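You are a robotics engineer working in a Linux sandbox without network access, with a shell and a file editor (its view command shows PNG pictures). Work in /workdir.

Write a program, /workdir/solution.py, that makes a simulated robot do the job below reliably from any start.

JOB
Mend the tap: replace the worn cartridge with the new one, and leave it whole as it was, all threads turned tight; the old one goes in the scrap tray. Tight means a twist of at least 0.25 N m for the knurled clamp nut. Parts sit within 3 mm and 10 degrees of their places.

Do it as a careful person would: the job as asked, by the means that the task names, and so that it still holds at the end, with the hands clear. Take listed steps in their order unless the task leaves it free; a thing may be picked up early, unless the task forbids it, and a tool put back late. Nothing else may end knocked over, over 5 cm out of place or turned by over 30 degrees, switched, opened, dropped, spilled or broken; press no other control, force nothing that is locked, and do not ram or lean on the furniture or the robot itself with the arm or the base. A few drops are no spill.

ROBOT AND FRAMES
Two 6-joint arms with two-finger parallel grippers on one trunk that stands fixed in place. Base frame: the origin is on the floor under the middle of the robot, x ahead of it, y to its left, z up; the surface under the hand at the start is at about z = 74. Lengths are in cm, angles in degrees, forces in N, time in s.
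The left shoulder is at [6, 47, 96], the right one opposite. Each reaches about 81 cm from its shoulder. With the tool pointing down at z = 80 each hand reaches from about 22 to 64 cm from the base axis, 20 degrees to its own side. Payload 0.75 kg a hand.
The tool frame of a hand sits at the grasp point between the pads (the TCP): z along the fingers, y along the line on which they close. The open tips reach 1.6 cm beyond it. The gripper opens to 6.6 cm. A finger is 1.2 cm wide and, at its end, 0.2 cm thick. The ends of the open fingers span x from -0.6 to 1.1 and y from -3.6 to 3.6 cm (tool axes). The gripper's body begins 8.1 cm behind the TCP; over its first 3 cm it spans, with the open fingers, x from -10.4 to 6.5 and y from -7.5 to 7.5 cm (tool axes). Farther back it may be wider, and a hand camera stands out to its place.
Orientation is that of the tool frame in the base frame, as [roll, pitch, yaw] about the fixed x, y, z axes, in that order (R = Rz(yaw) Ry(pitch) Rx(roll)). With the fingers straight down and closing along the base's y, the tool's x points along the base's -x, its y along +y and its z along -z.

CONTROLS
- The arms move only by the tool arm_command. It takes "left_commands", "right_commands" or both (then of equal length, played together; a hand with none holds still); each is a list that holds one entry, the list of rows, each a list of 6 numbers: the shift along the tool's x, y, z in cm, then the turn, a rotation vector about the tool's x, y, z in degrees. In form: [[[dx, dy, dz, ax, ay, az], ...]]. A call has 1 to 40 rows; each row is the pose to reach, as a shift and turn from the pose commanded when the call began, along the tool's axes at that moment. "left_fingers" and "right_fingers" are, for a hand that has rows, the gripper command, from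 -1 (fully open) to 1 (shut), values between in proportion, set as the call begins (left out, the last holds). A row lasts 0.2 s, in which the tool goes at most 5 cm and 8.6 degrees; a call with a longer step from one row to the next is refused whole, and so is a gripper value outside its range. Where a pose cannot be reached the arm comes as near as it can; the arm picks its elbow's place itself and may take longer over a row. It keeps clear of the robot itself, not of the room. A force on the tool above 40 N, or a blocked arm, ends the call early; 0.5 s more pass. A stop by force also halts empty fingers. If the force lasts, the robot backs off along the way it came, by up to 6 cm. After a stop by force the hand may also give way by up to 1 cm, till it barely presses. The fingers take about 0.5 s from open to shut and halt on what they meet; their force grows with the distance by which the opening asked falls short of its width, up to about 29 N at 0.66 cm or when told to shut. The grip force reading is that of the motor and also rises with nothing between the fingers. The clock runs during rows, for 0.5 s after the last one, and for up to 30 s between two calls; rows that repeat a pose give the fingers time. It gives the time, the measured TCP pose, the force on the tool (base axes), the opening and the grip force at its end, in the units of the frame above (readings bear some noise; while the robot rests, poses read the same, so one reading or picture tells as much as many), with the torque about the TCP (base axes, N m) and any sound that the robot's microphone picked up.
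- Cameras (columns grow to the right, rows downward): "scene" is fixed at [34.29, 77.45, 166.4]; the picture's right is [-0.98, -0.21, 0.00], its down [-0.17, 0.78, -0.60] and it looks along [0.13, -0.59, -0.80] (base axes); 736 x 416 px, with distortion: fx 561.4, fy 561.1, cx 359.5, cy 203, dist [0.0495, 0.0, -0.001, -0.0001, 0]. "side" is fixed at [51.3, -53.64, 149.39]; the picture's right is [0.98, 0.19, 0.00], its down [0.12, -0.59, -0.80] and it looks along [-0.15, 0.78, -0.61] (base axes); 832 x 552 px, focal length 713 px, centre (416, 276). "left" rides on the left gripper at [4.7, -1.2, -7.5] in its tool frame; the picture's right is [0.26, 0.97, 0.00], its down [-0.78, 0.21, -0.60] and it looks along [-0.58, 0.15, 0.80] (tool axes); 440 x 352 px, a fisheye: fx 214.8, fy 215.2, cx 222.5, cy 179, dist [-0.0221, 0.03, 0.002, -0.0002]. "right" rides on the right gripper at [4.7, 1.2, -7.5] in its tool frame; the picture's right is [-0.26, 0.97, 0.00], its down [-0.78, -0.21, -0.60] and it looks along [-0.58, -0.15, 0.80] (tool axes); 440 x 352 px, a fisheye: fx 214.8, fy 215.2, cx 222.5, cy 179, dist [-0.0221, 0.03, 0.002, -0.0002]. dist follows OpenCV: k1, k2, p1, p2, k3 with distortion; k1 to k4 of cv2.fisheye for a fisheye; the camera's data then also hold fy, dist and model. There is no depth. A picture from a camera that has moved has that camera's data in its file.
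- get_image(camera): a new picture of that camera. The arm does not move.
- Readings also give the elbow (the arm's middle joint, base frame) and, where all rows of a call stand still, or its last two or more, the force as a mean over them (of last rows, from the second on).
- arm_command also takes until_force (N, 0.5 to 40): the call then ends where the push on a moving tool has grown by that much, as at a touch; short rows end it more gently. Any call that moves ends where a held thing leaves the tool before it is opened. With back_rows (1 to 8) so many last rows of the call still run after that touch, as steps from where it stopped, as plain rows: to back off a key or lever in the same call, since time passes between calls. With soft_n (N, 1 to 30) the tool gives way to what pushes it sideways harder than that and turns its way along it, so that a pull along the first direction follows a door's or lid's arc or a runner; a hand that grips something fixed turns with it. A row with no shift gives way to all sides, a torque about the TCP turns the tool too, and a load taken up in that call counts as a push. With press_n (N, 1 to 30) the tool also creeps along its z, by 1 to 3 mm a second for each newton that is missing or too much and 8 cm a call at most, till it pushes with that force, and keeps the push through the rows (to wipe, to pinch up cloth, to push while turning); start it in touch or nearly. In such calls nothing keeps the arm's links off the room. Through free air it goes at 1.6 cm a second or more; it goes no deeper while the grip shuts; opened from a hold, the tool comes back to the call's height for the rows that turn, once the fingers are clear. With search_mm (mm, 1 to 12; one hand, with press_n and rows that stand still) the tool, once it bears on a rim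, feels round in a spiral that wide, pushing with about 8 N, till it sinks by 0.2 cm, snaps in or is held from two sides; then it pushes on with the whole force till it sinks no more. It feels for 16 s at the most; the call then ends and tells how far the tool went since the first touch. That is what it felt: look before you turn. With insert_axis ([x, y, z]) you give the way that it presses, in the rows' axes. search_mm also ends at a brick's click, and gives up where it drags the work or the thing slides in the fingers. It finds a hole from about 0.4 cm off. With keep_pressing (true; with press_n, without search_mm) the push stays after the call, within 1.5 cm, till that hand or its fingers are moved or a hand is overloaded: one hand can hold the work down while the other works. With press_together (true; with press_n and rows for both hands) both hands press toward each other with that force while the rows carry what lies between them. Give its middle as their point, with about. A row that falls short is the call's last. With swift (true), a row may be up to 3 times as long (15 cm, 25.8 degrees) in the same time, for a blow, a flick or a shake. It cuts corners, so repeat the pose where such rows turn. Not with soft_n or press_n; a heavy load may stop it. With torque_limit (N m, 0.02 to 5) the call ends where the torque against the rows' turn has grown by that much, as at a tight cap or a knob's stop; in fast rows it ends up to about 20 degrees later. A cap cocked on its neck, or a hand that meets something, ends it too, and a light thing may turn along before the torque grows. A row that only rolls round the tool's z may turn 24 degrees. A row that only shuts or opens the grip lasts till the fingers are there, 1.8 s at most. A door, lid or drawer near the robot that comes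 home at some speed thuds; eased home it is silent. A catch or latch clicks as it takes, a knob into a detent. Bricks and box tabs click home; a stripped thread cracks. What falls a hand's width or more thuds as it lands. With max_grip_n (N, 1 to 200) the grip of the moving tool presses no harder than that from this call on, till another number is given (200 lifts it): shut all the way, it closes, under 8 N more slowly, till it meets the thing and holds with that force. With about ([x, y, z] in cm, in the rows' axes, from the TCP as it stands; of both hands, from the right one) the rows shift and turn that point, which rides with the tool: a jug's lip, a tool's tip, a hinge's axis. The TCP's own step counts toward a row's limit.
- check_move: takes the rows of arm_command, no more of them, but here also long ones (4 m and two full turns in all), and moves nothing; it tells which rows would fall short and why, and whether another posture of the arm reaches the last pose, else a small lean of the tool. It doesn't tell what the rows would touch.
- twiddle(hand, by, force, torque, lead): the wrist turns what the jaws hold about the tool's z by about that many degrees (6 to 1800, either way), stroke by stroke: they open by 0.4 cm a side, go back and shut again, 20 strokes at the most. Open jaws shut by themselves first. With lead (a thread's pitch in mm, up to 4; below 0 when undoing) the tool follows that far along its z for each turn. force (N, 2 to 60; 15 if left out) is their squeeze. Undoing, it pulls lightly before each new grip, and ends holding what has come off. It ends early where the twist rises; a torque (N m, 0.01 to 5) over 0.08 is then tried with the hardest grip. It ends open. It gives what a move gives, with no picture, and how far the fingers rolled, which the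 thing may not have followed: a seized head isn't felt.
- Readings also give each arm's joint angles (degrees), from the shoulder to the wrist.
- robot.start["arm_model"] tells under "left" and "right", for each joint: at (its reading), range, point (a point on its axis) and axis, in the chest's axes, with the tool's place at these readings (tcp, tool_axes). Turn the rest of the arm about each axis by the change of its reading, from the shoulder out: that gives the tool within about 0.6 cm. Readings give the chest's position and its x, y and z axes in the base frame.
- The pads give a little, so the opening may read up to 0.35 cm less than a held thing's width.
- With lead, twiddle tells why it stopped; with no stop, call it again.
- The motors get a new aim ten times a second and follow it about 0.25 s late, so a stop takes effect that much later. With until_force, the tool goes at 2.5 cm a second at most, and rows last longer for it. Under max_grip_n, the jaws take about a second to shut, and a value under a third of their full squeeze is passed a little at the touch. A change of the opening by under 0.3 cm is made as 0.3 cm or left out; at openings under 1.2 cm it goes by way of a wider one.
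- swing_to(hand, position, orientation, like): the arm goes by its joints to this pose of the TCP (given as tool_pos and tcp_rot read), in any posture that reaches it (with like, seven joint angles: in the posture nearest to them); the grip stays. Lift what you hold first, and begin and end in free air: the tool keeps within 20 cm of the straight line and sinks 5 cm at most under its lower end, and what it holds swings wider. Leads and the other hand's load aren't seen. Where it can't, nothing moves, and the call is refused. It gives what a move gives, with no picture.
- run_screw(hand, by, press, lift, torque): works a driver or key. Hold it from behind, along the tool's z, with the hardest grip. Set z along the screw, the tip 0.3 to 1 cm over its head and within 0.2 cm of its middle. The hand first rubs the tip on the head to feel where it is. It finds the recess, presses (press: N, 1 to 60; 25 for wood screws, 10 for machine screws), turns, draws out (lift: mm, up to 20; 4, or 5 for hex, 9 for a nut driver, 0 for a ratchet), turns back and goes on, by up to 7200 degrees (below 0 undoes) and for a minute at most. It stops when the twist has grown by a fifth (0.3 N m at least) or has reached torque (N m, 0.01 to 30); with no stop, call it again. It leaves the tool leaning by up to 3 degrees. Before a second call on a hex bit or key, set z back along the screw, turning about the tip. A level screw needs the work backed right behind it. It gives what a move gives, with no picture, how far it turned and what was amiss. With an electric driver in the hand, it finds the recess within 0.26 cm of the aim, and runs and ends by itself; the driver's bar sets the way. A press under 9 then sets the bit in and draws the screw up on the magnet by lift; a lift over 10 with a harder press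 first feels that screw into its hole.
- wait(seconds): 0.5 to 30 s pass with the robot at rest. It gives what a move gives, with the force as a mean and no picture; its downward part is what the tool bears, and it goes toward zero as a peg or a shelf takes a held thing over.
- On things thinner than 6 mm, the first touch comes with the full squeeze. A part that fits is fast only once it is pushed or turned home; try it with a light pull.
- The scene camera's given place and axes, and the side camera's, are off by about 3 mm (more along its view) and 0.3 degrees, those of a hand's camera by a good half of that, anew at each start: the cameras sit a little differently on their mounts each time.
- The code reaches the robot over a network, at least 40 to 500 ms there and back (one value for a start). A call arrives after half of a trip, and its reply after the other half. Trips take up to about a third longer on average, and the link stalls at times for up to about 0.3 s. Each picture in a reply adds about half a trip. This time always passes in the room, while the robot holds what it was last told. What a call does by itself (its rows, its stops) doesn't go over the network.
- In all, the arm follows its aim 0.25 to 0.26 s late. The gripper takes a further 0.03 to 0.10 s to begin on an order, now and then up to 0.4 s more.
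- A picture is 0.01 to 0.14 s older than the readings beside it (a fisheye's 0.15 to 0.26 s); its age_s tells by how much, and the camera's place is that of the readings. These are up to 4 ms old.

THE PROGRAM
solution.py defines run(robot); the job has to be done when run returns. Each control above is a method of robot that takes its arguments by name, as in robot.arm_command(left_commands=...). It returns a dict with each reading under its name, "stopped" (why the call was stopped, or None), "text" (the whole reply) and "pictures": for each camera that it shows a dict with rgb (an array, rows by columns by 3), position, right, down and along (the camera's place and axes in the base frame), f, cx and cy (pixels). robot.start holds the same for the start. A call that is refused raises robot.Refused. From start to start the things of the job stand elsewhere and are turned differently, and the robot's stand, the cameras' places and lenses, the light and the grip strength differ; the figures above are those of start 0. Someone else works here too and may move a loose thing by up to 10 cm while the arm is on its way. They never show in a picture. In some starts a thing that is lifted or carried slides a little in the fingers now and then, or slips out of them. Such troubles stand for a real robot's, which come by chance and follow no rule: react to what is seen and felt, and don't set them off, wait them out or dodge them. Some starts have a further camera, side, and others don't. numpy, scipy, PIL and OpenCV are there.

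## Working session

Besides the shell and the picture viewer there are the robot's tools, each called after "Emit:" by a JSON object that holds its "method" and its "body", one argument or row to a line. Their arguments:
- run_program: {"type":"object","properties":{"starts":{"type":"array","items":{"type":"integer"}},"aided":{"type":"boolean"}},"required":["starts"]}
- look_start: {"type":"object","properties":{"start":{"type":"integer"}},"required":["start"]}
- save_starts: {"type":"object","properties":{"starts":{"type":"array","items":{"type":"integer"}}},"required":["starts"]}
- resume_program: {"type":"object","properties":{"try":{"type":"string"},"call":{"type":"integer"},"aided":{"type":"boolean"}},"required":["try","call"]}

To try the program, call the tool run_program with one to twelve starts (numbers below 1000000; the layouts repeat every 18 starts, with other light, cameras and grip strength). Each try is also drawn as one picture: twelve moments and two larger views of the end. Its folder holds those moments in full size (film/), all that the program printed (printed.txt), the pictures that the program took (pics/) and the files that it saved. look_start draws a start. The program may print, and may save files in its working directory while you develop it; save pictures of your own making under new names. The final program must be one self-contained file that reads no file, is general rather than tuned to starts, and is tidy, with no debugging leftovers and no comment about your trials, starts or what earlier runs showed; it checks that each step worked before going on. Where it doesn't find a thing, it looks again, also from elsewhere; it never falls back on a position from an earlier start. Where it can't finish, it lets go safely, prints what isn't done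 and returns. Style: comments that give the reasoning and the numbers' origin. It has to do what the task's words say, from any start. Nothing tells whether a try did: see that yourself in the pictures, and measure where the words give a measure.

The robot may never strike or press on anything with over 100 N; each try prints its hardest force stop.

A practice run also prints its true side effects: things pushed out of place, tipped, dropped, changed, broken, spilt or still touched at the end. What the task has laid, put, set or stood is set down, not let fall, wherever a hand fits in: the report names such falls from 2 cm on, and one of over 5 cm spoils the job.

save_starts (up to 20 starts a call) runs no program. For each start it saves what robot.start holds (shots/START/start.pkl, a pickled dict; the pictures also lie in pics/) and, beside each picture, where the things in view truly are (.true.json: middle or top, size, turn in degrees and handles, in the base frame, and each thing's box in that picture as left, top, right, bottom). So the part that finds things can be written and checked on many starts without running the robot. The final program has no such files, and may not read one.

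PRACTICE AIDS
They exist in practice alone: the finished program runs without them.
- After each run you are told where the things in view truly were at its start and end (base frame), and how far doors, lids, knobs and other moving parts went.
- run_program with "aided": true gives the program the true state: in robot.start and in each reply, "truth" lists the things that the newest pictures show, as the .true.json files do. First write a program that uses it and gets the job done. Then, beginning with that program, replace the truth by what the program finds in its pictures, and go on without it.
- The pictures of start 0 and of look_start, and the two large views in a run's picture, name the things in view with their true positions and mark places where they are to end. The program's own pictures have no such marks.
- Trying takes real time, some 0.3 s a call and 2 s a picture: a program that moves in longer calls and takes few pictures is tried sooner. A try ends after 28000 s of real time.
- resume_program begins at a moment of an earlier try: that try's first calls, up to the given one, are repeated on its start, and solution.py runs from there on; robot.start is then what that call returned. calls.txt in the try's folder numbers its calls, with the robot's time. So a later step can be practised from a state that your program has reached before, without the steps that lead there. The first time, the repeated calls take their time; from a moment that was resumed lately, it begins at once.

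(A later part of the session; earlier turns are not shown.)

Emit:
{"method": "run_program", "body": {
  "starts": [20,22,24,25,27,28,30,31,32,33,34,35],
  "aided": true
}}

```text
start 20: the program ran to its end; ended at 766 s after 374 calls; force stops 0; side effects: none; picture: runs/027_start20/film.png
truly, at the start (base frame, cm): new cartridge middle [37.0, 0.7, 77.6], turned 47.0 degrees; chrome shroud middle [49.0, 25.0, 87.0], turned -90.0 degrees; tap lever middle [52.6, 25.0, 90.2], turned -90.0 degrees; mixer scrap top [47.9, -2.5, 74.4], turned 76.0 degrees; scrap tray middle [47.9, -2.5, 75.2], turned 76.0 degrees
truly, at the end (base frame, cm): 
 -3 held None F [ 5.2  0.8 -2.9]
something was in the way to the shroud; trying again
> recover shroud n 325 t 693 wall 968
> pick_up shroud n 327 t 696 wall 971
    fit 45 shroud q 0.77 [36.73 50.04 74.07] d [ 0.33 -1.3   0.07] tilt 0.5 yaw -55.3 T [36.9, 49.2] y-149 t0 z74.0
    fit 46 shroud q 0.25 [36.93 50.13 74.08] d [0.2  0.1  0.01] tilt 0.3 yaw -55.3 T [36.7, 48.9] y-151 t21 z73.7
    grip left 0 calls 6 w 6.59 j6 1 held None F [-0.1 -1.3  1.9]
the shroud is not between the fingers; trying again
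> recover shroud n 335 t 705 wall 985
> pick_up shroud n 337 t 708 wall 990
    fit 47 shroud q 0.86 [36.3  50.12 74.08] d [-0.44  0.08  0.08] tilt 0.5 yaw -55.3 T [36.5, 49.3] y-150 t0 z74.0
    grip left 0 calls 3 w 6.59 j6 -2 held None F [0.6 3.  6.4]
something was in the way to the shroud; trying again
> recover shroud n 342 t 715 wall 999
> pick_up shroud n 344 t 718 wall 1003
    fit 48 shroud q 0.76 [36.72 49.94 74.07] d [ 0.42 -0.17  0.07] tilt 0.4 yaw -55.3 T [36.9, 49.1] y-150 t0 z74.0
    grip left 0 calls 3 w 6.59 j6 -1 held None F [-0.7  1.5 10.2]
something was in the way to the shroud; trying again
> recover shroud n 349 t 725 wall 1012
> pick_up shroud n 351 t 728 wall 1016
    fit 49 shroud q 0.78 [36.94 50.57 74.07] d [0.22 0.63 0.07] tilt 0.4 yaw -55.3 T [37.1, 49.8] y-149 t0 z74.0
    grip left 0 calls 3 w 6.59 j6 -4 held None F [ 3.2  0.1 -3.7]
something was in the way to the shroud; trying again
> recover shroud n 356 t 735 wall 1024
> pick_up shroud n 358 t 738 wall 1028
    fit 50 shroud q 0.20 [38.35 49.13 74.02] d [ 1.41 -1.44  0.02] tilt 0.0 yaw -55.3 T [37.6, 57.1] y149 t180 z74.0
    fit 50 shroud q 0.37 [47.62 46.44 74.01] d [10.67 -4.13  0.01] tilt 0.0 yaw -55.3 T [37.6, 57.1] y149 t180 z74.0
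> seek shroud n 360 t 740 wall 1031
    fit 51 shroud q 0.58 [37.5  57.94 74.  ] d [-3.42  6.9   0.  ] tilt 0.1 yaw -55.3 T [37.6, 57.1] y149 t180 z74.0
    fit 52 shroud q 0.51 [37.68 57.92 74.04] d [ 0.19 -0.02  0.04] tilt 0.2 yaw -55.3 T [37.6, 57.1] y149 t180 z74.0
    fit 53 shroud q 0.31 [37.57 57.96 74.06] d [-0.11  0.04  0.03] tilt 0.2 yaw -55.3 T [37.1, 58.9] y155 t142 z73.1
    grip left 0 calls 5 w 6.59 j6 -0 held None F [-3.2 -1.4  2.9]
the shroud is not between the fingers; trying again
> recover shroud n 370 t 756 wall 1049
Stopped: the shroud could not be handled.  Not done: fitting the shroud, fitting the lever.
> leave n 372 t 760 wall 1054
wall 1059 {'swing_to': (23, 40), 'arm_command': (296, 905), 'get_image': (55, 61)}

start 22: the program ran to its end; ended at 719 s after 398 calls; force stops 0; side effects: none; picture: runs/027_start22/film.png
truly, at the start (base frame, cm): new cartridge middle [39.7, -3.1, 77.6], turned 104.0 degrees; chrome shroud middle [49.0, 15.0, 87.0], turned -90.0 degrees; tap lever middle [52.6, 15.0, 90.2], turned -90.0 degrees; mixer scrap top [52.0, -6.2, 74.4], turned 140.0 degrees; scrap tray middle [52.0, -6.2, 75.2], turned 140.0 degrees
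truly, at the end (base frame, cm): new cartridge middle [48.9, 15.0, 86.9], turned -89.0 degrees; chrome shroud middle [49.0, 15.0, 87.0], turned -89.0 degrees; tap lever middle [52.6, 15.0, 90.2], turned -90.0 degrees; worn cartridge middle [52.5, -5.6, 78.0], turned 144.0 degrees; mixer scrap top [52.0, -6.2, 74.4], turned 140.0 degrees
05] tilt 0.4 yaw -66.8 T [35.6, 40.5] y-156 t0 z74.0
    fit 47 shroud q 0.86 [36.36 40.07 74.08] d [-0.01 -0.02  0.02] tilt 0.3 yaw -66.8 T [35.6, 40.5] y-156 t0 z74.0
    grip left 0 calls 8 w 5.47 j6 1 held [ 0.41 -0.02  2.46] F [ 1.  -0.8  4.7]
> put_on shroud n 351 t 640 wall 911
    fit 48 shroud q 0.79 [49.34 14.57 93.88] d [-0.06 -0.08  0.08] tilt 2.4 yaw -1.2 T [48.8, 14.9] y-90 t3 z93.7
    fit 48 shroud q 0.82 [49.32 14.57 93.89] d [-0.08 -0.09  0.09] tilt 2.4 yaw -1.2 T [48.8, 14.9] y-90 t3 z93.7
    press 4   4s d [-0.07 -0.14 -2.18] F [0.2 0.7 6.2] | anchored d [-0.05  0.03 -0.02] F [-1.6  0.9 -1.9] foot [49.56 14.74 86.4 ] w 5.47
    press 15  {'soft_n': 3} 3s d [ 0.03 -0.05 -1.31] F [-1.8  1.9 18. ] | anchored d [-0.02  0.    0.  ] F [-0.9 -0.1 -0.9] foot [49.6  14.67 85.09] w 5.47
    press 30  {'soft_n': 3} 4s d [ 0.03  0.   -0.87] F [-15.6  11.1  26.9] | anchored d [-0.03  0.   -0.03] F [-0.2  0.   1.6] foot [49.53 14.66 84.2 ] w 5.47
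> check_seat shroud n 366 t 667 wall 965
    fit 49 shroud q 0.85 [49.64 14.77 85.08] d [0.01 0.01 0.89] tilt 0.3 yaw -2.3 T [49.0, 15.0] y-89 t0 z85.1
> pick_up lever n 368 t 669 wall 968
    fit 50 lever q 0.75 [42.39 32.05 73.95] d [-0.   -0.02 -0.05] tilt 0.2 yaw 0.8 T [45.2, 32.5] y-89 t0 z74.0
    fit 51 lever q 0.85 [42.43 32.09 73.97] d [0.04 0.04 0.02] tilt 0.0 yaw 0.5 T [45.2, 32.5] y-89 t0 z74.0
    grip left 0 calls 8 w 4.08 j6 23 held [ 0.36 -0.01  2.04] F [-0.5  0.6  3.2]
> put_on lever n 381 t 686 wall 988
    fit 52 lever q 0.88 [49.2  14.8  94.89] d [0.04 0.04 0.02] tilt 0.3 yaw -0.7 T [52.1, 15.0] y-91 t1 z94.8
    fit 52 lever q 0.89 [49.18 14.79 94.9 ] d [0.02 0.04 0.03] tilt 0.6 yaw -0.7 T [52.1, 15.0] y-91 t1 z94.8
    press 4   3s d [ 0.04 -0.04 -2.15] F [ 1.5 -1.3  9.3] | anchored d [-0.01  0.03  0.  ] F [ 1.2 -0.2  2.4] foot [49.65 14.79 88.89] w 4.08
    press 15  {'soft_n': 3} 3s d [ 0.01 -0.02 -0.05] F [-3.5  2.6 12.5] | anchored d [-0.03  0.03  0.03] F [ 0.  -1.8  3.3] foot [49.65 14.78 88.87] w 4.08
    press 30  {'soft_n': 3} 4s d [ 0.19  0.01 -0.55] F [-2.7  2.1 34.9] | anchored d [-0.05 -0.02 -0.01] F [ 2.  -2.2 -0.7] foot [49.87 14.77 88.3 ] w 4.08
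> check_seat lever n 395 t 710 wall 1037
    fit 53 lever q 0.84 [49.67 14.73 88.76] d [ 0.04 -0.03  0.46] tilt 0.1 yaw -0.2 T [52.6, 15.0] y-90 t0 z88.9
The tap is mended, and the worn cartridge is in the scrap tray.
> leave n 397 t 712 wall 1040
wall 1046 {'get_image': (55, 49), 'swing_to': (29, 43), 'arm_command': (314, 889)}

start 24: the program ran to its end; ended at 728 s after 397 calls; force stops 0; side effects: none; picture: runs/027_start24/film.png
truly, at the start (base frame, cm): new cartridge middle [54.3, 4.8, 77.6], turned -84.0 degrees; chrome shroud middle [49.0, 25.0, 87.0], turned -90.0 degrees; tap lever middle [52.6, 25.0, 90.2], turned -90.0 degrees; mixer scrap top [45.3, -6.5, 74.4], turned -152.0 degrees; scrap tray middle [45.3, -6.5, 75.2], turned -152.0 degrees
truly, at the end (base frame, cm): new cartridge middle [48.9, 25.0, 86.9], turned -90.0 degrees; chrome shroud middle [49.0, 25.0, 87.0], turned -92.0 degrees; tap lever middle [52.5, 25.0, 90.2], turned -90.0 degrees; worn cartridge middle [45.6, -6.1, 78.0], turned 137.0 degrees; mixer scrap top [45.3, -6.5, 74.4], turned -152.0 degrees
01  0.01] tilt 0.3 yaw -81.0 T [34.2, 37.7] y-172 t0 z74.0
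    fit 46 shroud q 0.71 [34.32 37.66 74.04] d [ 0.01 -0.03  0.02] tilt 0.3 yaw -81.0 T [34.2, 37.7] y-172 t0 z74.0
    grip left 0 calls 7 w 5.44 j6 3 held [0.15 0.01 2.46] F [-3.2  0.9  4. ]
> put_on shroud n 351 t 650 wall 940
    fit 47 shroud q 0.65 [48.93 25.7  93.56] d [-0.01  0.02  0.06] tilt 2.1 yaw 1.2 T [48.9, 25.5] y-90 t2 z93.5
    fit 47 shroud q 0.77 [48.89 25.55 93.68] d [-0.05 -0.13  0.19] tilt 2.1 yaw 1.2 T [48.9, 25.5] y-90 t2 z93.5
    press 4   4s d [ 0.1  -0.1  -3.24] F [-0.1  0.   4.5] | anchored d [-0.01  0.    0.  ] F [ 0.9 -1.4  1.4] foot [48.99 25.11 85.22] w 5.41
    press 15  {'soft_n': 3} 3s d [ 0.02  0.   -0.05] F [-4.3  1.5 16.3] | anchored d [-0.03  0.    0.04] F [ 1.9 -0.7  3.6] foot [49.   25.1  85.21] w 5.41
    press 30  {'soft_n': 3} 4s d [ 0.01  0.   -0.92] F [-9.9  5.7 28.1] | anchored d [-0.04 -0.01  0.04] F [ 1.1 -0.2  3.2] foot [48.96 25.1  84.33] w 5.41
> check_seat shroud n 366 t 677 wall 993
    fit 48 shroud q 0.65 [49.01 25.29 84.98] d [0.01 0.06 0.65] tilt 0.3 yaw 1.0 T [49.0, 25.0] y-92 t0 z85.1
> pick_up lever n 368 t 679 wall 996
    fit 49 lever q 0.61 [42.07 43.83 73.96] d [-0.01  0.01 -0.04] tilt 0.2 yaw -1.5 T [45.5, 43.7] y-92 t0 z74.0
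    fit 50 lever q 0.86 [42.11 43.84 73.97] d [0.03 0.01 0.01] tilt 0.1 yaw -1.2 T [45.5, 43.7] y-92 t0 z74.0
    grip left 0 calls 7 w 4.08 j6 7 held [ 0.48 -0.    2.1 ] F [-1.8 -0.1  4.6]
> put_on lever n 380 t 696 wall 1016
    fit 51 lever q 0.83 [48.81 25.77 94.79] d [0.1  0.03 0.01] tilt 0.4 yaw 0.6 T [52.3, 25.6] y-90 t0 z94.9
    fit 51 lever q 0.87 [48.79 25.81 94.8 ] d [0.08 0.06 0.02] tilt 1.3 yaw 0.6 T [52.3, 25.6] y-90 t0 z94.9
    press 4   3s d [-0.02 -0.08 -1.87] F [-0.1  0.2 -0.3] | anchored d [-0.03 -0.03 -0.03] F [ 1.8 -1.9 -0.3] foot [49.02 25.16 89.1 ] w 4.08
    press 15  {'soft_n': 3} 3s d [ 0.03  0.03 -0.33] F [-4.2  2.  14.4] | anchored d [-0.02  0.    0.02] F [ 2.5 -1.   2.5] foot [49.07 25.18 88.78] w 4.08
    press 30  {'soft_n': 3} 4s d [ 0.19 -0.04 -0.52] F [-7.6  3.5 24.7] | anchored d [-0.04  0.    0.04] F [ 1.  -0.2  1.7] foot [49.26 25.17 88.3 ] w 4.08
> check_seat lever n 394 t 720 wall 1062
    fit 52 lever q 0.82 [49.06 25.2  88.82] d [ 0.05 -0.04  0.52] tilt 0.4 yaw -0.4 T [52.5, 25.0] y-90 t0 z88.9
The tap is mended, and the worn cartridge is in the scrap tray.
> leave n 396 t 722 wall 1065
wall 1070 {'swing_to': (29, 42), 'get_image': (55, 56), 'arm_command': (313, 915)}

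start 25: the program ran to its end; ended at 763 s after 394 calls; force stops 0; side effects: none; picture: runs/027_start25/film.png
truly, at the start (base frame, cm): new cartridge middle [47.9, -4.9, 77.6], turned -100.0 degrees; chrome shroud middle [49.0, 15.0, 87.0], turned -90.0 degrees; tap lever middle [52.6, 15.0, 90.2], turned -90.0 degrees; mixer scrap top [51.0, -17.6, 74.4], turned -101.0 degrees; scrap tray middle [51.0, -17.6, 75.2], turned -101.0 degrees
truly, at the end (base frame, cm): new cartridge middle [48.9, 15.0, 86.9], turned -90.0 degrees; chrome shroud middle [49.0, 15.0, 87.0], turned -87.0 degrees; tap lever middle [52.6, 15.0, 90.2], turned -90.0 degrees; worn cartridge middle [51.2, -17.1, 78.0], turned 131.0 degrees; mixer scrap top [51.0, -17.6, 74.4], turned -101.0 degrees
.03] tilt 0.3 yaw -90.4 T [34.4, 25.9] y-180 t0 z74.0
    fit 46 shroud q 0.79 [34.25 25.99 74.06] d [0.   0.01 0.03] tilt 0.3 yaw -90.4 T [34.4, 25.9] y-180 t0 z74.0
    grip left 0 calls 8 w 5.48 j6 6 held [0.29 0.   2.48] F [ 1.3 -1.3  7.5]
> put_on shroud n 347 t 681 wall 992
    fit 47 shroud q 0.71 [48.65 15.49 93.6 ] d [-0.    0.01 -0.  ] tilt 2.0 yaw -0.9 T [48.9, 15.2] y-89 t2 z93.6
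    fit 47 shroud q 0.83 [48.62 15.43 93.67] d [-0.03 -0.05  0.06] tilt 1.5 yaw -0.9 T [48.9, 15.2] y-89 t2 z93.6
    press 4   4s d [-0.01 -0.18 -2.61] F [ 0.8 -0.1  1.5] | anchored d [-0.01  0.03 -0.08] F [ 5.9 -5.7  1.2] foot [48.64 15.25 85.71] w 5.48
    press 15  {'soft_n': 3} 4s d [ 0.04 -0.05 -0.85] F [-7.4  5.7 13.7] | anchored d [-0.02  0.01  0.02] F [ 7.3 -4.9  4.5] foot [48.7  15.18 84.88] w 5.48
    press 30  {'soft_n': 3} 4s d [ 0.03  0.01 -0.78] F [-4.7  4.4 31.3] | anchored d [-0.05  0.01  0.04] F [ 1.5 -2.   1. ] foot [48.7  15.18 84.14] w 5.45
> check_seat shroud n 362 t 709 wall 1046
    fit 48 shroud q 0.76 [48.72 15.41 84.98] d [0.02 0.07 0.84] tilt 0.8 yaw -2.1 T [49.0, 15.0] y-86 t0 z85.1
> pick_up lever n 364 t 710 wall 1048
    fit 49 lever q 0.70 [40.11 34.17 73.93] d [-0.    0.   -0.07] tilt 0.2 yaw -0.3 T [43.9, 34.0] y-90 t0 z74.0
    fit 50 lever q 0.83 [40.17 34.17 73.94] d [ 0.06 -0.    0.  ] tilt 0.1 yaw -0.1 T [43.9, 34.0] y-90 t0 z74.0
    grip left 0 calls 8 w 4.06 j6 26 held [ 0.16 -0.01  1.99] F [0.5 1.4 3.4]
> put_on lever n 377 t 730 wall 1070
    fit 51 lever q 0.83 [48.69 15.83 94.91] d [0.05 0.03 0.06] tilt 0.5 yaw -1.6 T [52.5, 15.4] y-92 t0 z95.0
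    fit 51 lever q 0.86 [48.68 15.87 94.91] d [0.04 0.07 0.06] tilt 1.7 yaw -1.6 T [52.5, 15.4] y-92 t0 z95.0
    press 4   3s d [ 0.09  0.   -1.74] F [ 2.6 -2.3  1.8] | anchored d [ 0.    0.   -0.01] F [ 2.5 -2.5 -1. ] foot [48.73 15.34 89.44] w 4.06
    press 15  {'soft_n': 3} 4s d [ 0.07 -0.04 -0.61] F [-6.5  3.8 11.3] | anchored d [-0.01  0.02  0.07] F [ 6.6 -4.5  5.3] foot [48.83 15.29 88.9 ] w 4.06
    press 30  {'soft_n': 3} 4s d [ 0.05 -0.02 -0.48] F [-4.5  1.5 33.7] | anchored d [-0.05  0.01  0.  ] F [ 1.  -0.2 -2.4] foot [48.93 15.28 88.42] w 4.09
> check_seat lever n 391 t 755 wall 1121
    fit 52 lever q 0.83 [48.77 15.33 88.55] d [ 0.07 -0.    0.13] tilt 1.0 yaw -0.0 T [52.6, 15.0] y-90 t0 z88.9
The tap is mended, and the worn cartridge is in the scrap tray.
> leave n 393 t 756 wall 1124
wall 1130 {'swing_to': (27, 44), 'arm_command': (313, 972), 'get_image': (54, 49)}

start 27: the program ran to its end; ended at 789 s after 416 calls; force stops 0; side effects: none; picture: runs/027_start27/film.png
truly, at the start (base frame, cm): new cartridge middle [46.9, -19.4, 77.6], turned -151.0 degrees; chrome shroud middle [49.0, 15.0, 87.0], turned -90.0 degrees; tap lever middle [52.6, 15.0, 90.2], turned -90.0 degrees; mixer scrap top [49.6, -5.9, 74.4], turned 120.0 degrees; scrap tray middle [49.6, -5.9, 75.2], turned 120.0 degrees
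truly, at the end (base frame, cm): new cartridge middle [48.9, 15.0, 86.9], turned -91.0 degrees; chrome shroud middle [49.0, 15.0, 87.0], turned -88.0 degrees; tap lever middle [52.6, 14.9, 90.2], turned -91.0 degrees; worn cartridge middle [49.8, -5.1, 78.0], turned 144.0 degrees; mixer scrap top [49.6, -5.9, 74.4], turned 120.0 degrees
> put_on shroud n 368 t 704 wall 976
    fit 49 shroud q 0.67 [49.44 14.8  93.85] d [-0.03 -0.05  0.06] tilt 3.2 yaw 3.7 T [49.1, 14.9] y-87 t3 z93.6
    fit 49 shroud q 0.70 [49.43 14.74 93.88] d [-0.05 -0.11  0.1 ] tilt 3.7 yaw 3.7 T [49.1, 14.9] y-87 t3 z93.6
    press 4   4s d [ 0.05  0.04 -0.37] F [ 3.  -1.5  5.7] | anchored d [-0.01 -0.01  0.  ] F [ 1.1 -1.7 -0.7] foot [49.36 15.14 87.96] w 5.46
   STOP 379 stopped in row 2 (left hand): it sank and bears again, or is held from two sides
    press 7  {'search_mm': 4} 5s d [-0.09 -0.23 -2.3 ] F [-3.9  2.  -0.3] | anchored d [-0.01  0.01  0.  ] F [ 2.7 -2.4 -1.1] foot [49.27 14.9  85.66] w 5.46
    press 15  {'soft_n': 3} 4s d [ 0.03 -0.01 -0.65] F [-9.3  5.9 14.4] | anchored d [-0.02  0.01  0.01] F [ 0.4 -0.4 -0.1] foot [49.29 14.9  85.02] w 5.46
    press 30  {'soft_n': 3} 4s d [ 0.06 -0.03 -0.75] F [-5.6  3.4 29.8] | anchored d [-0.03 -0.01  0.  ] F [ 0.5 -1.4  0.6] foot [49.26 14.88 84.28] w 5.44
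> check_seat shroud n 385 t 737 wall 1042
    fit 50 shroud q 0.70 [49.26 15.05 85.08] d [0.03 0.   0.8 ] tilt 0.6 yaw -1.1 T [49.0, 15.0] y-88 t0 z85.1
> pick_up lever n 387 t 738 wall 1045
    fit 51 lever q 0.67 [42.04 31.83 73.95] d [ 0.    0.02 -0.05] tilt 0.2 yaw -0.7 T [45.4, 31.9] y-91 t0 z74.0
    fit 52 lever q 0.89 [42.07 31.88 73.99] d [0.03 0.06 0.05] tilt 0.2 yaw -0.9 T [45.4, 31.9] y-91 t0 z74.0
    grip left 0 calls 7 w 4.07 j6 18 held [0.26 0.01 1.95] F [-4.4  1.5  0.9]
> put_on lever n 399 t 756 wall 1064
    fit 53 lever q 0.80 [49.22 15.13 94.99] d [0.08 0.   0.1 ] tilt 0.2 yaw 2.7 T [52.5, 15.4] y-87 t1 z95.0
    fit 53 lever q 0.82 [49.22 15.15 94.99] d [0.08 0.02 0.1 ] tilt 0.7 yaw 2.7 T [52.5, 15.4] y-87 t1 z95.0
    press 4   3s d [ 0.01 -0.12 -1.72] F [ 2.  -1.3  2. ] | anchored d [ 0.    0.   -0.05] F [ 0.7 -0.7 -2.8] foot [49.25 14.9  89.51] w 4.05
    press 15  {'soft_n': 3} 4s d [ 0.04 -0.01 -0.58] F [-5.5  5.  11.4] | anchored d [-0.04  0.04  0.09] F [ 1.6 -1.   1.1] foot [49.29 14.91 89.02] w 4.05
    press 30  {'soft_n': 3} 4s d [ 0.08  0.03 -0.46] F [-1.2 -0.5 35.8] | anchored d [-0.05 -0.01  0.01] F [ 1.5 -2.2  1.2] foot [49.39 14.94 88.56] w 4.07
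> check_seat lever n 413 t 780 wall 1113
    fit 54 lever q 0.83 [49.28 14.97 88.65] d [ 0.06 -0.07  0.08] tilt 0.9 yaw -0.8 T [52.6, 14.9] y-91 t0 z88.9
The tap is mended, and the worn cartridge is in the scrap tray.
> leave n 415 t 782 wall 1117
wall 1123 {'arm_command': (330, 957), 'get_image': (56, 53), 'swing_to': (30, 47)}

start 28: the program ran to its end; ended at 855 s after 416 calls; force stops 0; side effects: none; picture: runs/027_start28/film.png
truly, at the start (base frame, cm): new cartridge middle [55.1, -5.8, 77.6], turned -132.0 degrees; chrome shroud middle [49.0, 15.0, 87.0], turned -90.0 degrees; tap lever middle [52.6, 15.0, 90.2], turned -90.0 degrees; mixer scrap top [54.4, -19.0, 74.4], turned -94.0 degrees; scrap tray middle [54.4, -19.0, 75.2], turned -94.0 degrees
truly, at the end (base frame, cm): new cartridge middle [48.9, 15.0, 86.9], turned -92.0 degrees; chrome shroud middle [49.0, 15.0, 87.0], turned -82.0 degrees; tap lever middle [52.5, 15.0, 90.2], turned -91.0 degrees; worn cartridge middle [54.7, -18.8, 78.0], turned 134.0 degrees; mixer scrap top [54.4, -19.0, 74.4], turned -94.0 degrees
0.01  0.05] tilt 0.2 yaw -77.3 T [30.8, 35.7] y-159 t0 z74.0
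    fit 49 shroud q 0.84 [30.07 35.67 74.07] d [-0.02 -0.06  0.02] tilt 0.4 yaw -77.3 T [30.8, 35.7] y-159 t0 z74.0
    grip left 0 calls 8 w 5.4 j6 -3 held [0.2  0.   2.47] F [-1.8  1.1  1. ]
> put_on shroud n 369 t 767 wall 1107
    fit 50 shroud q 0.74 [48.29 15.67 93.81] d [-0.03 -0.03  0.08] tilt 2.3 yaw 4.0 T [49.0, 15.4] y-78 t2 z93.8
    fit 50 shroud q 0.83 [48.27 15.62 93.86] d [-0.05 -0.09  0.13] tilt 2.0 yaw 4.0 T [49.0, 15.4] y-78 t2 z93.8
    press 4   4s d [ 0.12 -0.08 -3.37] F [ 1.   0.1 12.3] | anchored d [-0.04  0.03  0.02] F [ 7.4 -5.   4.7] foot [48.29 15.32 85.13] w 5.4
    press 15  {'soft_n': 3} 4s d [ 0.04 -0.02 -0.06] F [-4.   3.  17.8] | anchored d [-0.05  0.03  0.07] F [ 6.4 -4.1  4. ] foot [48.31 15.3  85.14] w 5.4
    press 30  {'soft_n': 3} 4s d [ 0.02  0.02 -1.  ] F [-1.   0.1 32. ] | anchored d [-0.04 -0.01  0.01] F [ 4.1 -3.4  3.1] foot [48.29 15.31 84.15] w 5.4
> check_seat shroud n 384 t 797 wall 1160
    fit 51 shroud q 0.67 [48.26 15.41 85.04] d [0.01 0.02 0.89] tilt 0.6 yaw 1.0 T [49.0, 15.0] y-82 t0 z85.1
> pick_up lever n 386 t 799 wall 1163
    fit 52 lever q 0.75 [39.75 33.81 73.95] d [-0.02  0.02 -0.05] tilt 0.3 yaw -1.2 T [44.1, 33.6] y-92 t0 z74.0
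    fit 53 lever q 0.86 [39.84 33.86 73.95] d [ 0.09  0.06 -0.01] tilt 0.1 yaw -1.0 T [44.1, 33.6] y-92 t0 z74.0
    grip left 0 calls 8 w 4.08 j6 17 held [0.39 0.01 2.14] F [1.3 0.  5.1]
> put_on lever n 399 t 819 wall 1186
    fit 54 lever q 0.80 [48.22 15.78 94.78] d [0.06 0.03 0.01] tilt 0.1 yaw 2.7 T [52.5, 15.5] y-88 t1 z94.9
    fit 54 lever q 0.85 [48.25 15.79 94.76] d [ 0.09  0.04 -0.01] tilt 0.5 yaw 2.7 T [52.5, 15.5] y-88 t1 z94.9
    press 4   3s d [ 0.1   0.05 -2.09] F [ 2.8 -2.   2.3] | anchored d [ 0.01  0.01 -0.05] F [ 8.  -6.6  4.1] foot [48.32 15.39 88.93] w 4.08
    press 15  {'soft_n': 3} 4s d [ 0.04 -0.04 -0.12] F [-1.   0.8 15.1] | anchored d [-0.05  0.01  0.12] F [ 6.  -4.7  5.6] foot [48.35 15.33 88.93] w 4.08
    press 30  {'soft_n': 3} 4s d [ 0.2   0.03 -0.74] F [-3.3  0.9 33.2] | anchored d [-0.04  0.    0.02] F [ 5.6 -5.   4.5] foot [48.6  15.35 88.2 ] w 4.08
> check_seat lever n 413 t 846 wall 1245
    fit 55 lever q 0.86 [48.31 15.4  88.56] d [0.07 0.01 0.36] tilt 0.9 yaw 0.3 T [52.5, 15.0] y-91 t0 z88.9
The tap is mended, and the worn cartridge is in the scrap tray.
> leave n 415 t 848 wall 1248
wall 1254 {'arm_command': (331, 1074), 'swing_to': (28, 49), 'get_image': (57, 61)}

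start 30: the program ran to its end; ended at 394 s after 181 calls; force stops 0; side effects: none; picture: runs/027_start30/film.png
truly, at the start (base frame, cm): new cartridge middle [35.8, -1.0, 77.6], turned 3.0 degrees; chrome shroud middle [49.0, 25.0, 87.0], turned -90.0 degrees; tap lever middle [52.6, 25.0, 90.2], turned -90.0 degrees; mixer scrap top [53.5, 7.1, 74.4], turned -39.0 degrees; scrap tray middle [53.5, 7.1, 75.2], turned -39.0 degrees
truly, at the end (base frame, cm): new cartridge middle [35.8, -1.0, 77.6], turned 3.0 degrees; pressure ring middle [45.6, 52.7, 74.5], turned -144.0 degrees; knurled clamp nut middle [35.8, 34.5, 75.3], turned -102.0 degrees; chrome shroud middle [35.8, 50.9, 75.9], turned -146.0 degrees; tap lever middle [45.3, 42.7, 75.3], turned -90.0 degrees; worn cartridge middle [53.8, 7.2, 78.0], turned 170.0 degrees; mixer scrap top [53.5, 7.1, 74.4], turned -39.0 degrees
[49.31 24.75 83.43] d [-0.09  0.01  0.13] tilt 0.7 yaw 0.0 T [48.8, 25.0] y-90 t1 z83.3
    grip left 0 calls 7 w 2.05 j6 90 held [ 0.24 -0.    5.22] F [ 2.1 -0.8  7.7]
    press 30 up  4s d [-0.12  0.04  3.12] F [ 2.8 -1.7 -1.6] | anchored d [ 0.01 -0.01 -0.01] F [ 3.1 -1.5  0.5] foot [49.12 24.89 86.41] w 2.09
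    press 30 up  4s d [-0.17  0.08  4.85] F [ 0.  -1.1 -2.9] | anchored d [ 0.04 -0.03  0.11] F [ 3.4 -1.4 -0.5] foot [48.87 25.   91.38] w 2.09
> stand_aside worn cartridge n 143 t 318 wall 426
    fit 20 worn car q 0.54 [43.86  8.25 91.22] d [-0.11 -0.01  0.03] tilt 2.4 yaw -109.4 T [43.6, 8.5] y161 t4 z91.0
    fit 20 worn car q 0.67 [43.93  8.12 91.24] d [-0.04 -0.14  0.06] tilt 2.8 yaw -109.4 T [43.6, 8.5] y161 t4 z91.0
> set_down worn cartridge n 145 t 324 wall 435
    press 3   5s d [ 0.06 -0.05 -2.5 ] F [-2.2  1.8  6.4] | anchored d [-0.04  0.02  0.  ] F [ 2.  -2.2  1. ] foot [42.14  9.87 74.15] w 2.09
    fit 21 worn car q 0.79 [42.08  9.98 74.01] d [-0.06  0.11  0.01] tilt 0.3 yaw -108.6 T [41.6, 10.2] y164 t0 z74.0
> pick_up worn cartridge n 151 t 337 wall 452
    fit 22 worn car q 0.81 [42.03  9.93 74.03] d [-0.05 -0.05  0.03] tilt 0.7 yaw -108.6 T [41.6, 10.2] y164 t0 z74.0
    fit 23 worn car q 0.64 [42.04  9.94 74.03] d [ 0.01  0.01 -0.01] tilt 0.1 yaw -108.6 T [41.6, 10.2] y164 t0 z74.0
    grip left 15 calls 7 w 2.05 j6 2 held [ 1.44 -0.01  5.21] F [-1.   0.1  4.3]
    fit 24 worn car q 0.62 [54.25  6.04 81.  ] d [ 0.03 -0.01 -0.03] tilt 1.0 yaw -105.4 T [53.9, 6.4] y167 t1 z81.0
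    fit 24 worn car q 0.69 [54.16  6.12 81.28] d [-0.07  0.07  0.26] tilt 1.6 yaw -105.4 T [53.9, 6.4] y167 t1 z81.0
    tray [54.04  7.07 74.  ] T [53.5, 7.1] y-39 t0 z74.0
> set_down worn cartridge n 165 t 360 wall 483
    press 3   5s d [ 0.14 -0.12 -2.87] F [-3.7  2.5  6.8] | anchored d [-0.06  0.07 -0.01] F [ 6.6 -4.9  1.3] foot [54.21  6.82 74.35] w 2.05
    fit 25 worn car q 0.83 [54.18  6.93 74.42] d [-0.03  0.11  0.02] tilt 0.2 yaw -103.7 T [53.8, 7.2] y170 t0 z74.4
    tray [54.4   6.78 74.  ] T [53.5, 7.1] y-39 t0 z74.0
> read_notch n 171 t 372 wall 500
    mark -176.5 clarity 3.1
    mark -165.1 clarity 4.4
    mark -178.1 clarity 2.8
Stopped: the notch for the cartridge's lug was not found.  Not done: finding the notch, fitting the new cartridge, fitting the pressure ring, fitting the clamp nut, fitting the shroud, fitting the lever.
> leave n 179 t 385 wall 517
wall 524 {'get_image': (30, 33), 'arm_command': (137, 435), 'swing_to': (14, 25)}

start 31: the program ran to its end; ended at 623 s after 348 calls; force stops 0; side effects: none; picture: runs/027_start31/film.png
truly, at the start (base frame, cm): new cartridge middle [41.4, 0.0, 77.6], turned -100.0 degrees; chrome shroud middle [49.0, 25.0, 87.0], turned -90.0 degrees; tap lever middle [52.6, 25.0, 90.2], turned -90.0 degrees; mixer scrap top [54.1, 2.0, 74.4], turned -145.0 degrees; scrap tray middle [54.1, 2.0, 75.2], turned -145.0 degrees
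truly, at the end (base frame, cm): new cartridge middle [48.9, 25.0, 86.9], turned -90.0 degrees; chrome shroud middle [49.0, 25.0, 87.0], turned -94.0 degrees; tap lever middle [52.6, 25.0, 90.2], turned -90.0 degrees; worn cartridge middle [54.9, 2.1, 78.0], turned 166.0 degrees; mixer scrap top [54.1, 2.0, 74.4], turned -145.0 degrees
[48.76 25.04 93.61] d [-0.02 -0.    0.04] tilt 2.9 yaw 0.9 T [48.7, 25.2] y-90 t2 z93.6
    fit 43 shroud q 0.66 [48.7  24.98 93.67] d [-0.08 -0.07  0.1 ] tilt 2.4 yaw 0.9 T [48.7, 25.2] y-90 t2 z93.6
    press 4   4s d [ 0.11  0.09 -0.75] F [ 0.6 -0.1  5. ] | anchored d [-0.02 -0.01  0.  ] F [ 3.1 -1.5  1.2] foot [49.13 25.04 87.76] w 5.43
   STOP 311 stopped in row 2 (left hand): it sank and bears again, or is held from two sides
    press 7  {'search_mm': 4} 10s d [-0.14 -0.19 -2.62] F [-2.7  1.6  2.3] | anchored d [-0.01  0.    0.01] F [ 2.2 -2.2  1.9] foot [48.98 24.84 85.15] w 5.43
    press 15  {'soft_n': 3} 3s d [ 0.07 -0.01 -0.13] F [-3.7  1.1 15.2] | anchored d [-0.05  0.03  0.04] F [1.1 0.2 5.4] foot [49.03 24.85 85.06] w 5.43
    press 30  {'soft_n': 3} 4s d [-0.06  0.04 -0.98] F [-6.1  1.9 28.1] | anchored d [-0.02 -0.02  0.01] F [ 3.4 -2.3  2.4] foot [48.97 24.83 84.09] w 5.4
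> check_seat shroud n 317 t 574 wall 836
    fit 44 shroud q 0.74 [48.99 25.02 84.92] d [0.   0.12 0.82] tilt 0.4 yaw -0.5 T [49.0, 25.0] y-94 t0 z85.1
> pick_up lever n 319 t 575 wall 839
    fit 45 lever q 0.74 [39.99 42.08 73.95] d [-0.    0.01 -0.05] tilt 0.3 yaw -0.9 T [43.4, 42.4] y-90 t0 z74.0
      look 46 left score 0.75 [ 0.26 -0.29 -0.05] [-0.31 -0.61  4.67]
    fit 46 lever q 0.87 [40.05 42.16 73.96] d [0.06 0.07 0.01] tilt 0.2 yaw -0.9 T [43.4, 42.4] y-90 t0 z74.0
    grip left 0 calls 7 w 4.08 j6 2 held [0.44 0.01 1.96] F [-0.1 -1.   3.8]
> put_on lever n 331 t 592 wall 858
    fit 47 lever q 0.76 [48.57 25.3  94.66] d [ 0.09  0.03 -0.  ] tilt 0.4 yaw -0.8 T [52.1, 25.4] y-90 t0 z94.8
    fit 47 lever q 0.78 [48.53 25.33 94.68] d [0.06 0.05 0.02] tilt 1.3 yaw -0.8 T [52.1, 25.4] y-90 t0 z94.8
    press 4   3s d [ 0.04  0.05 -2.2 ] F [ 0.  -0.2  3.2] | anchored d [-0.01  0.01 -0.01] F [ 1.8 -2.   1.5] foot [48.99 24.9  88.84] w 4.08
    press 15  {'soft_n': 3} 3s d [ 0.03  0.01 -0.05] F [-3.9  2.2 14. ] | anchored d [-0.01 -0.03  0.05] F [ 2.1 -1.4  2.9] foot [49.04 24.87 88.83] w 4.08
    press 30  {'soft_n': 3} 4s d [ 0.13  0.03 -0.52] F [-6.7  2.8 29.7] | anchored d [-0.04 -0.01  0.01] F [ 2.5 -2.3  3.1] foot [49.2  24.93 88.31] w 4.08
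> check_seat lever n 345 t 615 wall 904
    fit 48 lever q 0.79 [49.03 24.92 88.67] d [0.04 0.01 0.35] tilt 0.4 yaw -0.2 T [52.6, 25.0] y-90 t0 z88.9
The tap is mended, and the worn cartridge is in the scrap tray.
> leave n 347 t 617 wall 907
wall 912 {'arm_command': (273, 782), 'get_image': (50, 42), 'swing_to': (25, 35)}

start 32: the program ran to its end; ended at 695 s after 358 calls; force stops 0; side effects: none; picture: runs/027_start32/film.png
truly, at the start (base frame, cm): new cartridge middle [42.0, 5.2, 77.6], turned 106.0 degrees; chrome shroud middle [49.0, 20.0, 87.0], turned -90.0 degrees; tap lever middle [52.6, 20.0, 90.2], turned -90.0 degrees; mixer scrap top [56.3, 1.4, 74.4], turned -34.0 degrees; scrap tray middle [56.3, 1.4, 75.2], turned -34.0 degrees
truly, at the end (base frame, cm): new cartridge middle [48.9, 20.0, 86.9], turned -91.0 degrees; knurled clamp nut middle [49.0, 20.0, 86.8], turned 7.0 degrees; chrome shroud middle [39.1, 57.9, 76.8], turned -166.0 degrees; tap lever middle [43.9, 38.4, 75.3], turned -90.0 degrees; worn cartridge middle [57.3, 0.9, 78.0], turned 171.0 degrees; mixer scrap top [56.3, 1.4, 74.4], turned -34.0 degrees
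.9] y-166 t90 z73.1
    fit 48 shroud q 0.48 [38.15 57.42 73.99] d [-1.39 -1.32 -0.01] tilt 0.1 yaw -55.8 T [39.1, 57.9] y-166 t90 z73.1
    fit 48 shroud q 0.44 [39.16 58.31 74.  ] d [-0.38 -0.43  0.  ] tilt 0.0 yaw -55.8 T [39.1, 57.9] y-166 t90 z73.1
> seek shroud n 331 t 643 wall 872
    fit 49 shroud q 0.49 [39.29 58.28 74.  ] d [-4.03 -1.78  0.  ] tilt 0.0 yaw -55.8 T [39.1, 57.9] y-166 t90 z73.1
    fit 50 shroud q 0.50 [37.45 57.96 74.01] d [ 5.92 -2.66  0.01] tilt 0.2 yaw -55.8 T [39.1, 57.9] y-166 t90 z73.1
    fit 51 shroud q 0.51 [40.29 38.41 74.  ] d [-3.24 -6.06 -0.  ] tilt 0.0 yaw -55.8 T [39.1, 57.9] y-166 t90 z73.1
    fit 52 shroud q 0.44 [40.28 38.3  74.  ] d [-0.01 -0.12  0.  ] tilt 0.0 yaw -55.8 T [39.1, 57.9] y-166 t90 z73.1
    fit 52 shroud q 0.42 [40.28 38.29 74.  ] d [-0.02 -0.12  0.  ] tilt 0.0 yaw -55.8 T [39.1, 57.9] y-166 t90 z73.1
> seek shroud n 340 t 659 wall 893
    fit 53 shroud q 0.52 [40.16 38.54 74.  ] d [-4.01  1.09  0.  ] tilt 0.1 yaw -55.8 T [39.1, 57.9] y-166 t90 z73.1
    fit 54 shroud q 0.39 [40.47 38.04 74.  ] d [ 0.31 -0.5   0.  ] tilt 0.1 yaw -55.8 T [39.1, 57.9] y-166 t90 z73.1
    fit 54 shroud q 0.40 [39.46 38.58 73.99] d [-0.7   0.05 -0.01] tilt 0.1 yaw -55.8 T [39.1, 57.9] y-166 t90 z73.1
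> seek shroud n 344 t 667 wall 903
    fit 55 shroud q 0.51 [40.27 38.46 74.01] d [-3.78  0.89  0.01] tilt 0.0 yaw -55.8 T [39.1, 57.9] y-166 t90 z73.1
    fit 56 shroud q 0.38 [39.55 38.6  73.99] d [-0.72  0.14 -0.01] tilt 0.0 yaw -55.8 T [39.1, 57.9] y-166 t90 z73.1
    fit 56 shroud q 0.39 [40.3  38.12 74.  ] d [ 0.03 -0.35 -0.  ] tilt 0.0 yaw -55.8 T [39.1, 57.9] y-166 t90 z73.1
> seek shroud n 348 t 674 wall 913
    fit 57 shroud q 0.47 [40.57 37.97 74.  ] d [-3.58  0.47  0.  ] tilt 0.0 yaw -55.8 T [39.1, 57.9] y-166 t90 z73.1
    fit 58 shroud q 0.53 [38.39 38.44 74.01] d [6.38 1.41 0.01] tilt 0.1 yaw -55.8 T [39.1, 57.9] y-166 t90 z73.1
    fit 59 shroud q 0.38 [39.94 38.42 74.01] d [ 1.55 -0.02  0.01] tilt 0.0 yaw -55.8 T [39.1, 57.9] y-166 t90 z73.1
    fit 59 shroud q 0.43 [47.59 41.32 74.  ] d [9.2  2.88 0.  ] tilt 0.1 yaw -55.8 T [39.1, 57.9] y-166 t90 z73.1
> seek shroud n 355 t 687 wall 928
    fit 60 shroud q 0.58 [40.23 38.39 74.  ] d [-2.02  0.97 -0.  ] tilt 0.0 yaw -55.8 T [39.1, 57.9] y-166 t90 z73.1
Stopped: the shroud could not be picked up.  Not done: fitting the shroud, fitting the lever.
> leave n 357 t 691 wall 933
wall 936 {'get_image': (63, 56), 'swing_to': (19, 29), 'arm_command': (276, 795)}

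start 33: the program ran to its end; ended at 838 s after 376 calls; force stops 1, the hardest at 40 N; side effects: none; picture: runs/027_start33/film.png
truly, at the start (base frame, cm): new cartridge middle [40.1, 6.0, 77.6], turned 96.0 degrees; chrome shroud middle [54.0, 25.0, 87.0], turned -90.0 degrees; tap lever middle [57.6, 25.0, 90.2], turned -90.0 degrees; mixer scrap top [52.1, 4.0, 74.4], turned 174.0 degrees; scrap tray middle [52.1, 4.0, 75.2], turned 174.0 degrees
truly, at the end (base frame, cm): new cartridge middle [53.9, 25.0, 86.9], turned -90.0 degrees; chrome shroud middle [54.0, 25.0, 87.0], turned -94.0 degrees; tap lever middle [57.6, 24.9, 90.2], turned -92.0 degrees; worn cartridge middle [52.8, 3.4, 78.0], turned 161.0 degrees; mixer scrap top [52.1, 4.0, 74.4], turned 174.0 degrees
fit 43 shroud q 0.79 [46.26 51.61 74.03] d [0.01 0.03 0.01] tilt 0.5 yaw -58.3 T [46.0, 52.3] y-151 t0 z74.0
    grip left 0 calls 7 w 5.4 j6 -6 held [0.58 0.03 2.58] F [ 0.2 -0.2  3.3]
> put_on shroud n 330 t 742 wall 1045
    fit 44 shroud q 0.72 [54.6  24.72 93.84] d [-0.   -0.01  0.06] tilt 4.0 yaw 4.6 T [54.4, 25.2] y-88 t5 z93.5
    fit 44 shroud q 0.72 [54.59 24.7  93.85] d [-0.02 -0.02  0.07] tilt 3.8 yaw 4.6 T [54.4, 25.2] y-88 t5 z93.5
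    press 4   5s d [ 0.12  0.03 -3.31] F [-1.4 -0.1 13. ] | anchored d [-0.01  0.02  0.02] F [ 2.7 -0.7  3.3] foot [54.21 24.48 85.28] w 5.4
    press 15  {'soft_n': 3} 4s d [ 0.01  0.   -0.05] F [-5.5  2.7 16.5] | anchored d [-0.03  0.01  0.05] F [ 2.7 -2.3  4.9] foot [54.21 24.48 85.28] w 5.4
    press 30  {'soft_n': 3} 5s d [ 0.02  0.02 -1.08] F [-10.1   4.9  25.3] | anchored d [-0.02  0.    0.02] F [ 2.4 -1.3  4.5] foot [54.19 24.5  84.22] w 5.4
> check_seat shroud n 345 t 775 wall 1107
    fit 45 shroud q 0.71 [54.18 24.61 85.08] d [0.02 0.01 0.86] tilt 0.5 yaw 0.6 T [54.0, 25.0] y-94 t0 z85.1
> pick_up lever n 347 t 777 wall 1110
    fit 46 lever q 0.67 [45.93 41.59 73.94] d [ 0.01 -0.   -0.06] tilt 0.3 yaw -4.0 T [49.3, 41.9] y-94 t0 z74.0
      look 47 left score 0.77 [ 0.27 -0.76 -0.13] [ 3.83 -0.97 -3.44]
    fit 47 lever q 0.86 [46.03 41.66 73.93] d [ 0.1   0.07 -0.01] tilt 0.1 yaw -3.8 T [49.3, 41.9] y-94 t0 z74.0
    grip left 0 calls 7 w 4.06 j6 -2 held [0.21 0.02 2.02] F [-0.5  0.   0.7]
> put_on lever n 359 t 800 wall 1132
    fit 48 lever q 0.76 [54.08 25.02 94.92] d [0.11 0.02 0.07] tilt 0.2 yaw 4.0 T [57.5, 25.6] y-86 t1 z94.9
    fit 48 lever q 0.79 [54.12 25.04 94.9 ] d [0.14 0.04 0.04] tilt 0.7 yaw 4.0 T [57.5, 25.6] y-86 t1 z94.9
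    press 4   4s d [ 0.08  0.01 -1.92] F [1.7 0.  7.8] | anchored d [0.   0.02 0.01] F [ 5.1 -2.5  3.9] foot [54.15 24.6  89.05] w 4.06
    press 15  {'soft_n': 3} 4s d [ 0.03 -0.02 -0.1 ] F [-2.2  1.5 16. ] | anchored d [-0.01  0.02  0.04] F [ 5.8 -1.8  4.2] foot [54.21 24.59 88.99] w 4.06
    press 30  {'soft_n': 3} 5s d [ 0.1   0.09 -0.53] F [-8.1  2.8 32.6] | anchored d [-0.05  0.    0.03] F [ 4.8 -2.9  3.6] foot [54.35 24.7  88.49] w 4.09
> check_seat lever n 373 t 829 wall 1187
    fit 49 lever q 0.82 [54.17 24.67 88.73] d [0.01 0.06 0.24] tilt 0.5 yaw -1.9 T [57.6, 24.9] y-92 t0 z88.9
The tap is mended, and the worn cartridge is in the scrap tray.
> leave n 375 t 831 wall 1191
wall 1197 {'arm_command': (298, 1023), 'swing_to': (27, 59), 'get_image': (51, 62)}

start 34: the program ran to its end; ended at 775 s after 366 calls; force stops 0; side effects: none; picture: runs/027_start34/film.png
truly, at the start (base frame, cm): new cartridge middle [37.7, 3.1, 77.6], turned -140.0 degrees; chrome shroud middle [49.0, 15.0, 87.0], turned -90.0 degrees; tap lever middle [52.6, 15.0, 90.2], turned -90.0 degrees; mixer scrap top [54.5, -9.6, 74.4], turned -91.0 degrees; scrap tray middle [54.5, -9.6, 75.2], turned -91.0 degrees
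truly, at the end (base frame, cm): new cartridge middle [48.9, 15.0, 86.9], turned -92.0 degrees; chrome shroud middle [49.0, 15.0, 87.0], turned -84.0 degrees; tap lever middle [52.6, 15.0, 90.2], turned -89.0 degrees; worn cartridge middle [55.0, -9.0, 78.0], turned 132.0 degrees; mixer scrap top [54.5, -9.6, 74.4], turned -91.0 degrees
0.05] tilt 0.5 yaw -58.5 T [40.4, 44.0] y-143 t0 z74.0
    fit 44 shroud q 0.79 [40.03 44.02 74.03] d [-0.    0.05 -0.02] tilt 0.2 yaw -58.5 T [40.4, 44.0] y-143 t0 z74.0
    grip left 0 calls 7 w 5.44 j6 2 held [ 0.35 -0.01  2.43] F [-2.8  0.2  1.2]
> put_on shroud n 320 t 685 wall 894
    fit 45 shroud q 0.83 [48.55 15.54 93.91] d [-0.01 -0.02  0.07] tilt 2.0 yaw 0.5 T [49.1, 15.4] y-84 t2 z93.8
    fit 45 shroud q 0.66 [48.54 15.51 93.92] d [-0.02 -0.04  0.08] tilt 2.3 yaw 0.5 T [49.1, 15.4] y-84 t2 z93.8
    press 4   4s d [ 0.05  0.   -1.97] F [-1.3  0.3  3.3] | anchored d [ 0.01  0.04 -0.08] F [ 2.8 -2.3 -0.1] foot [48.49 15.17 86.24] w 5.44
    press 15  {'soft_n': 3} 4s d [ 0.   -0.02 -1.07] F [-8.2  5.3 14.2] | anchored d [-0.06  0.02  0.04] F [-0.2  0.8  2.7] foot [48.46 15.14 85.22] w 5.44
    press 30  {'soft_n': 3} 4s d [ 0.06  0.06 -0.43] F [-2.6  2.  30.1] | anchored d [-0.09  0.   -0.07] F [-0.9  0.9 -2.8] foot [48.45 15.16 84.72] w 5.44
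> check_seat shroud n 335 t 716 wall 953
    fit 46 shroud q 0.81 [48.48 15.2  85.09] d [0.   0.04 0.37] tilt 0.6 yaw -1.2 T [49.0, 15.0] y-84 t0 z85.1
> pick_up lever n 337 t 717 wall 957
    fit 47 lever q 0.76 [40.09 33.96 73.97] d [ 0.   -0.   -0.03] tilt 0.1 yaw 0.0 T [44.0, 33.9] y-90 t0 z74.0
    fit 48 lever q 0.89 [40.14 34.   73.98] d [0.05 0.04 0.01] tilt 0.1 yaw -0.3 T [44.0, 33.9] y-90 t0 z74.0
    grip left 0 calls 7 w 4.08 j6 21 held [0.09 0.   1.86] F [-2.2  1.3  2.8]
> put_on lever n 349 t 738 wall 977
    fit 49 lever q 0.75 [48.47 15.68 94.92] d [ 0.11  0.01 -0.04] tilt 0.6 yaw -1.0 T [52.4, 15.5] y-91 t2 z94.7
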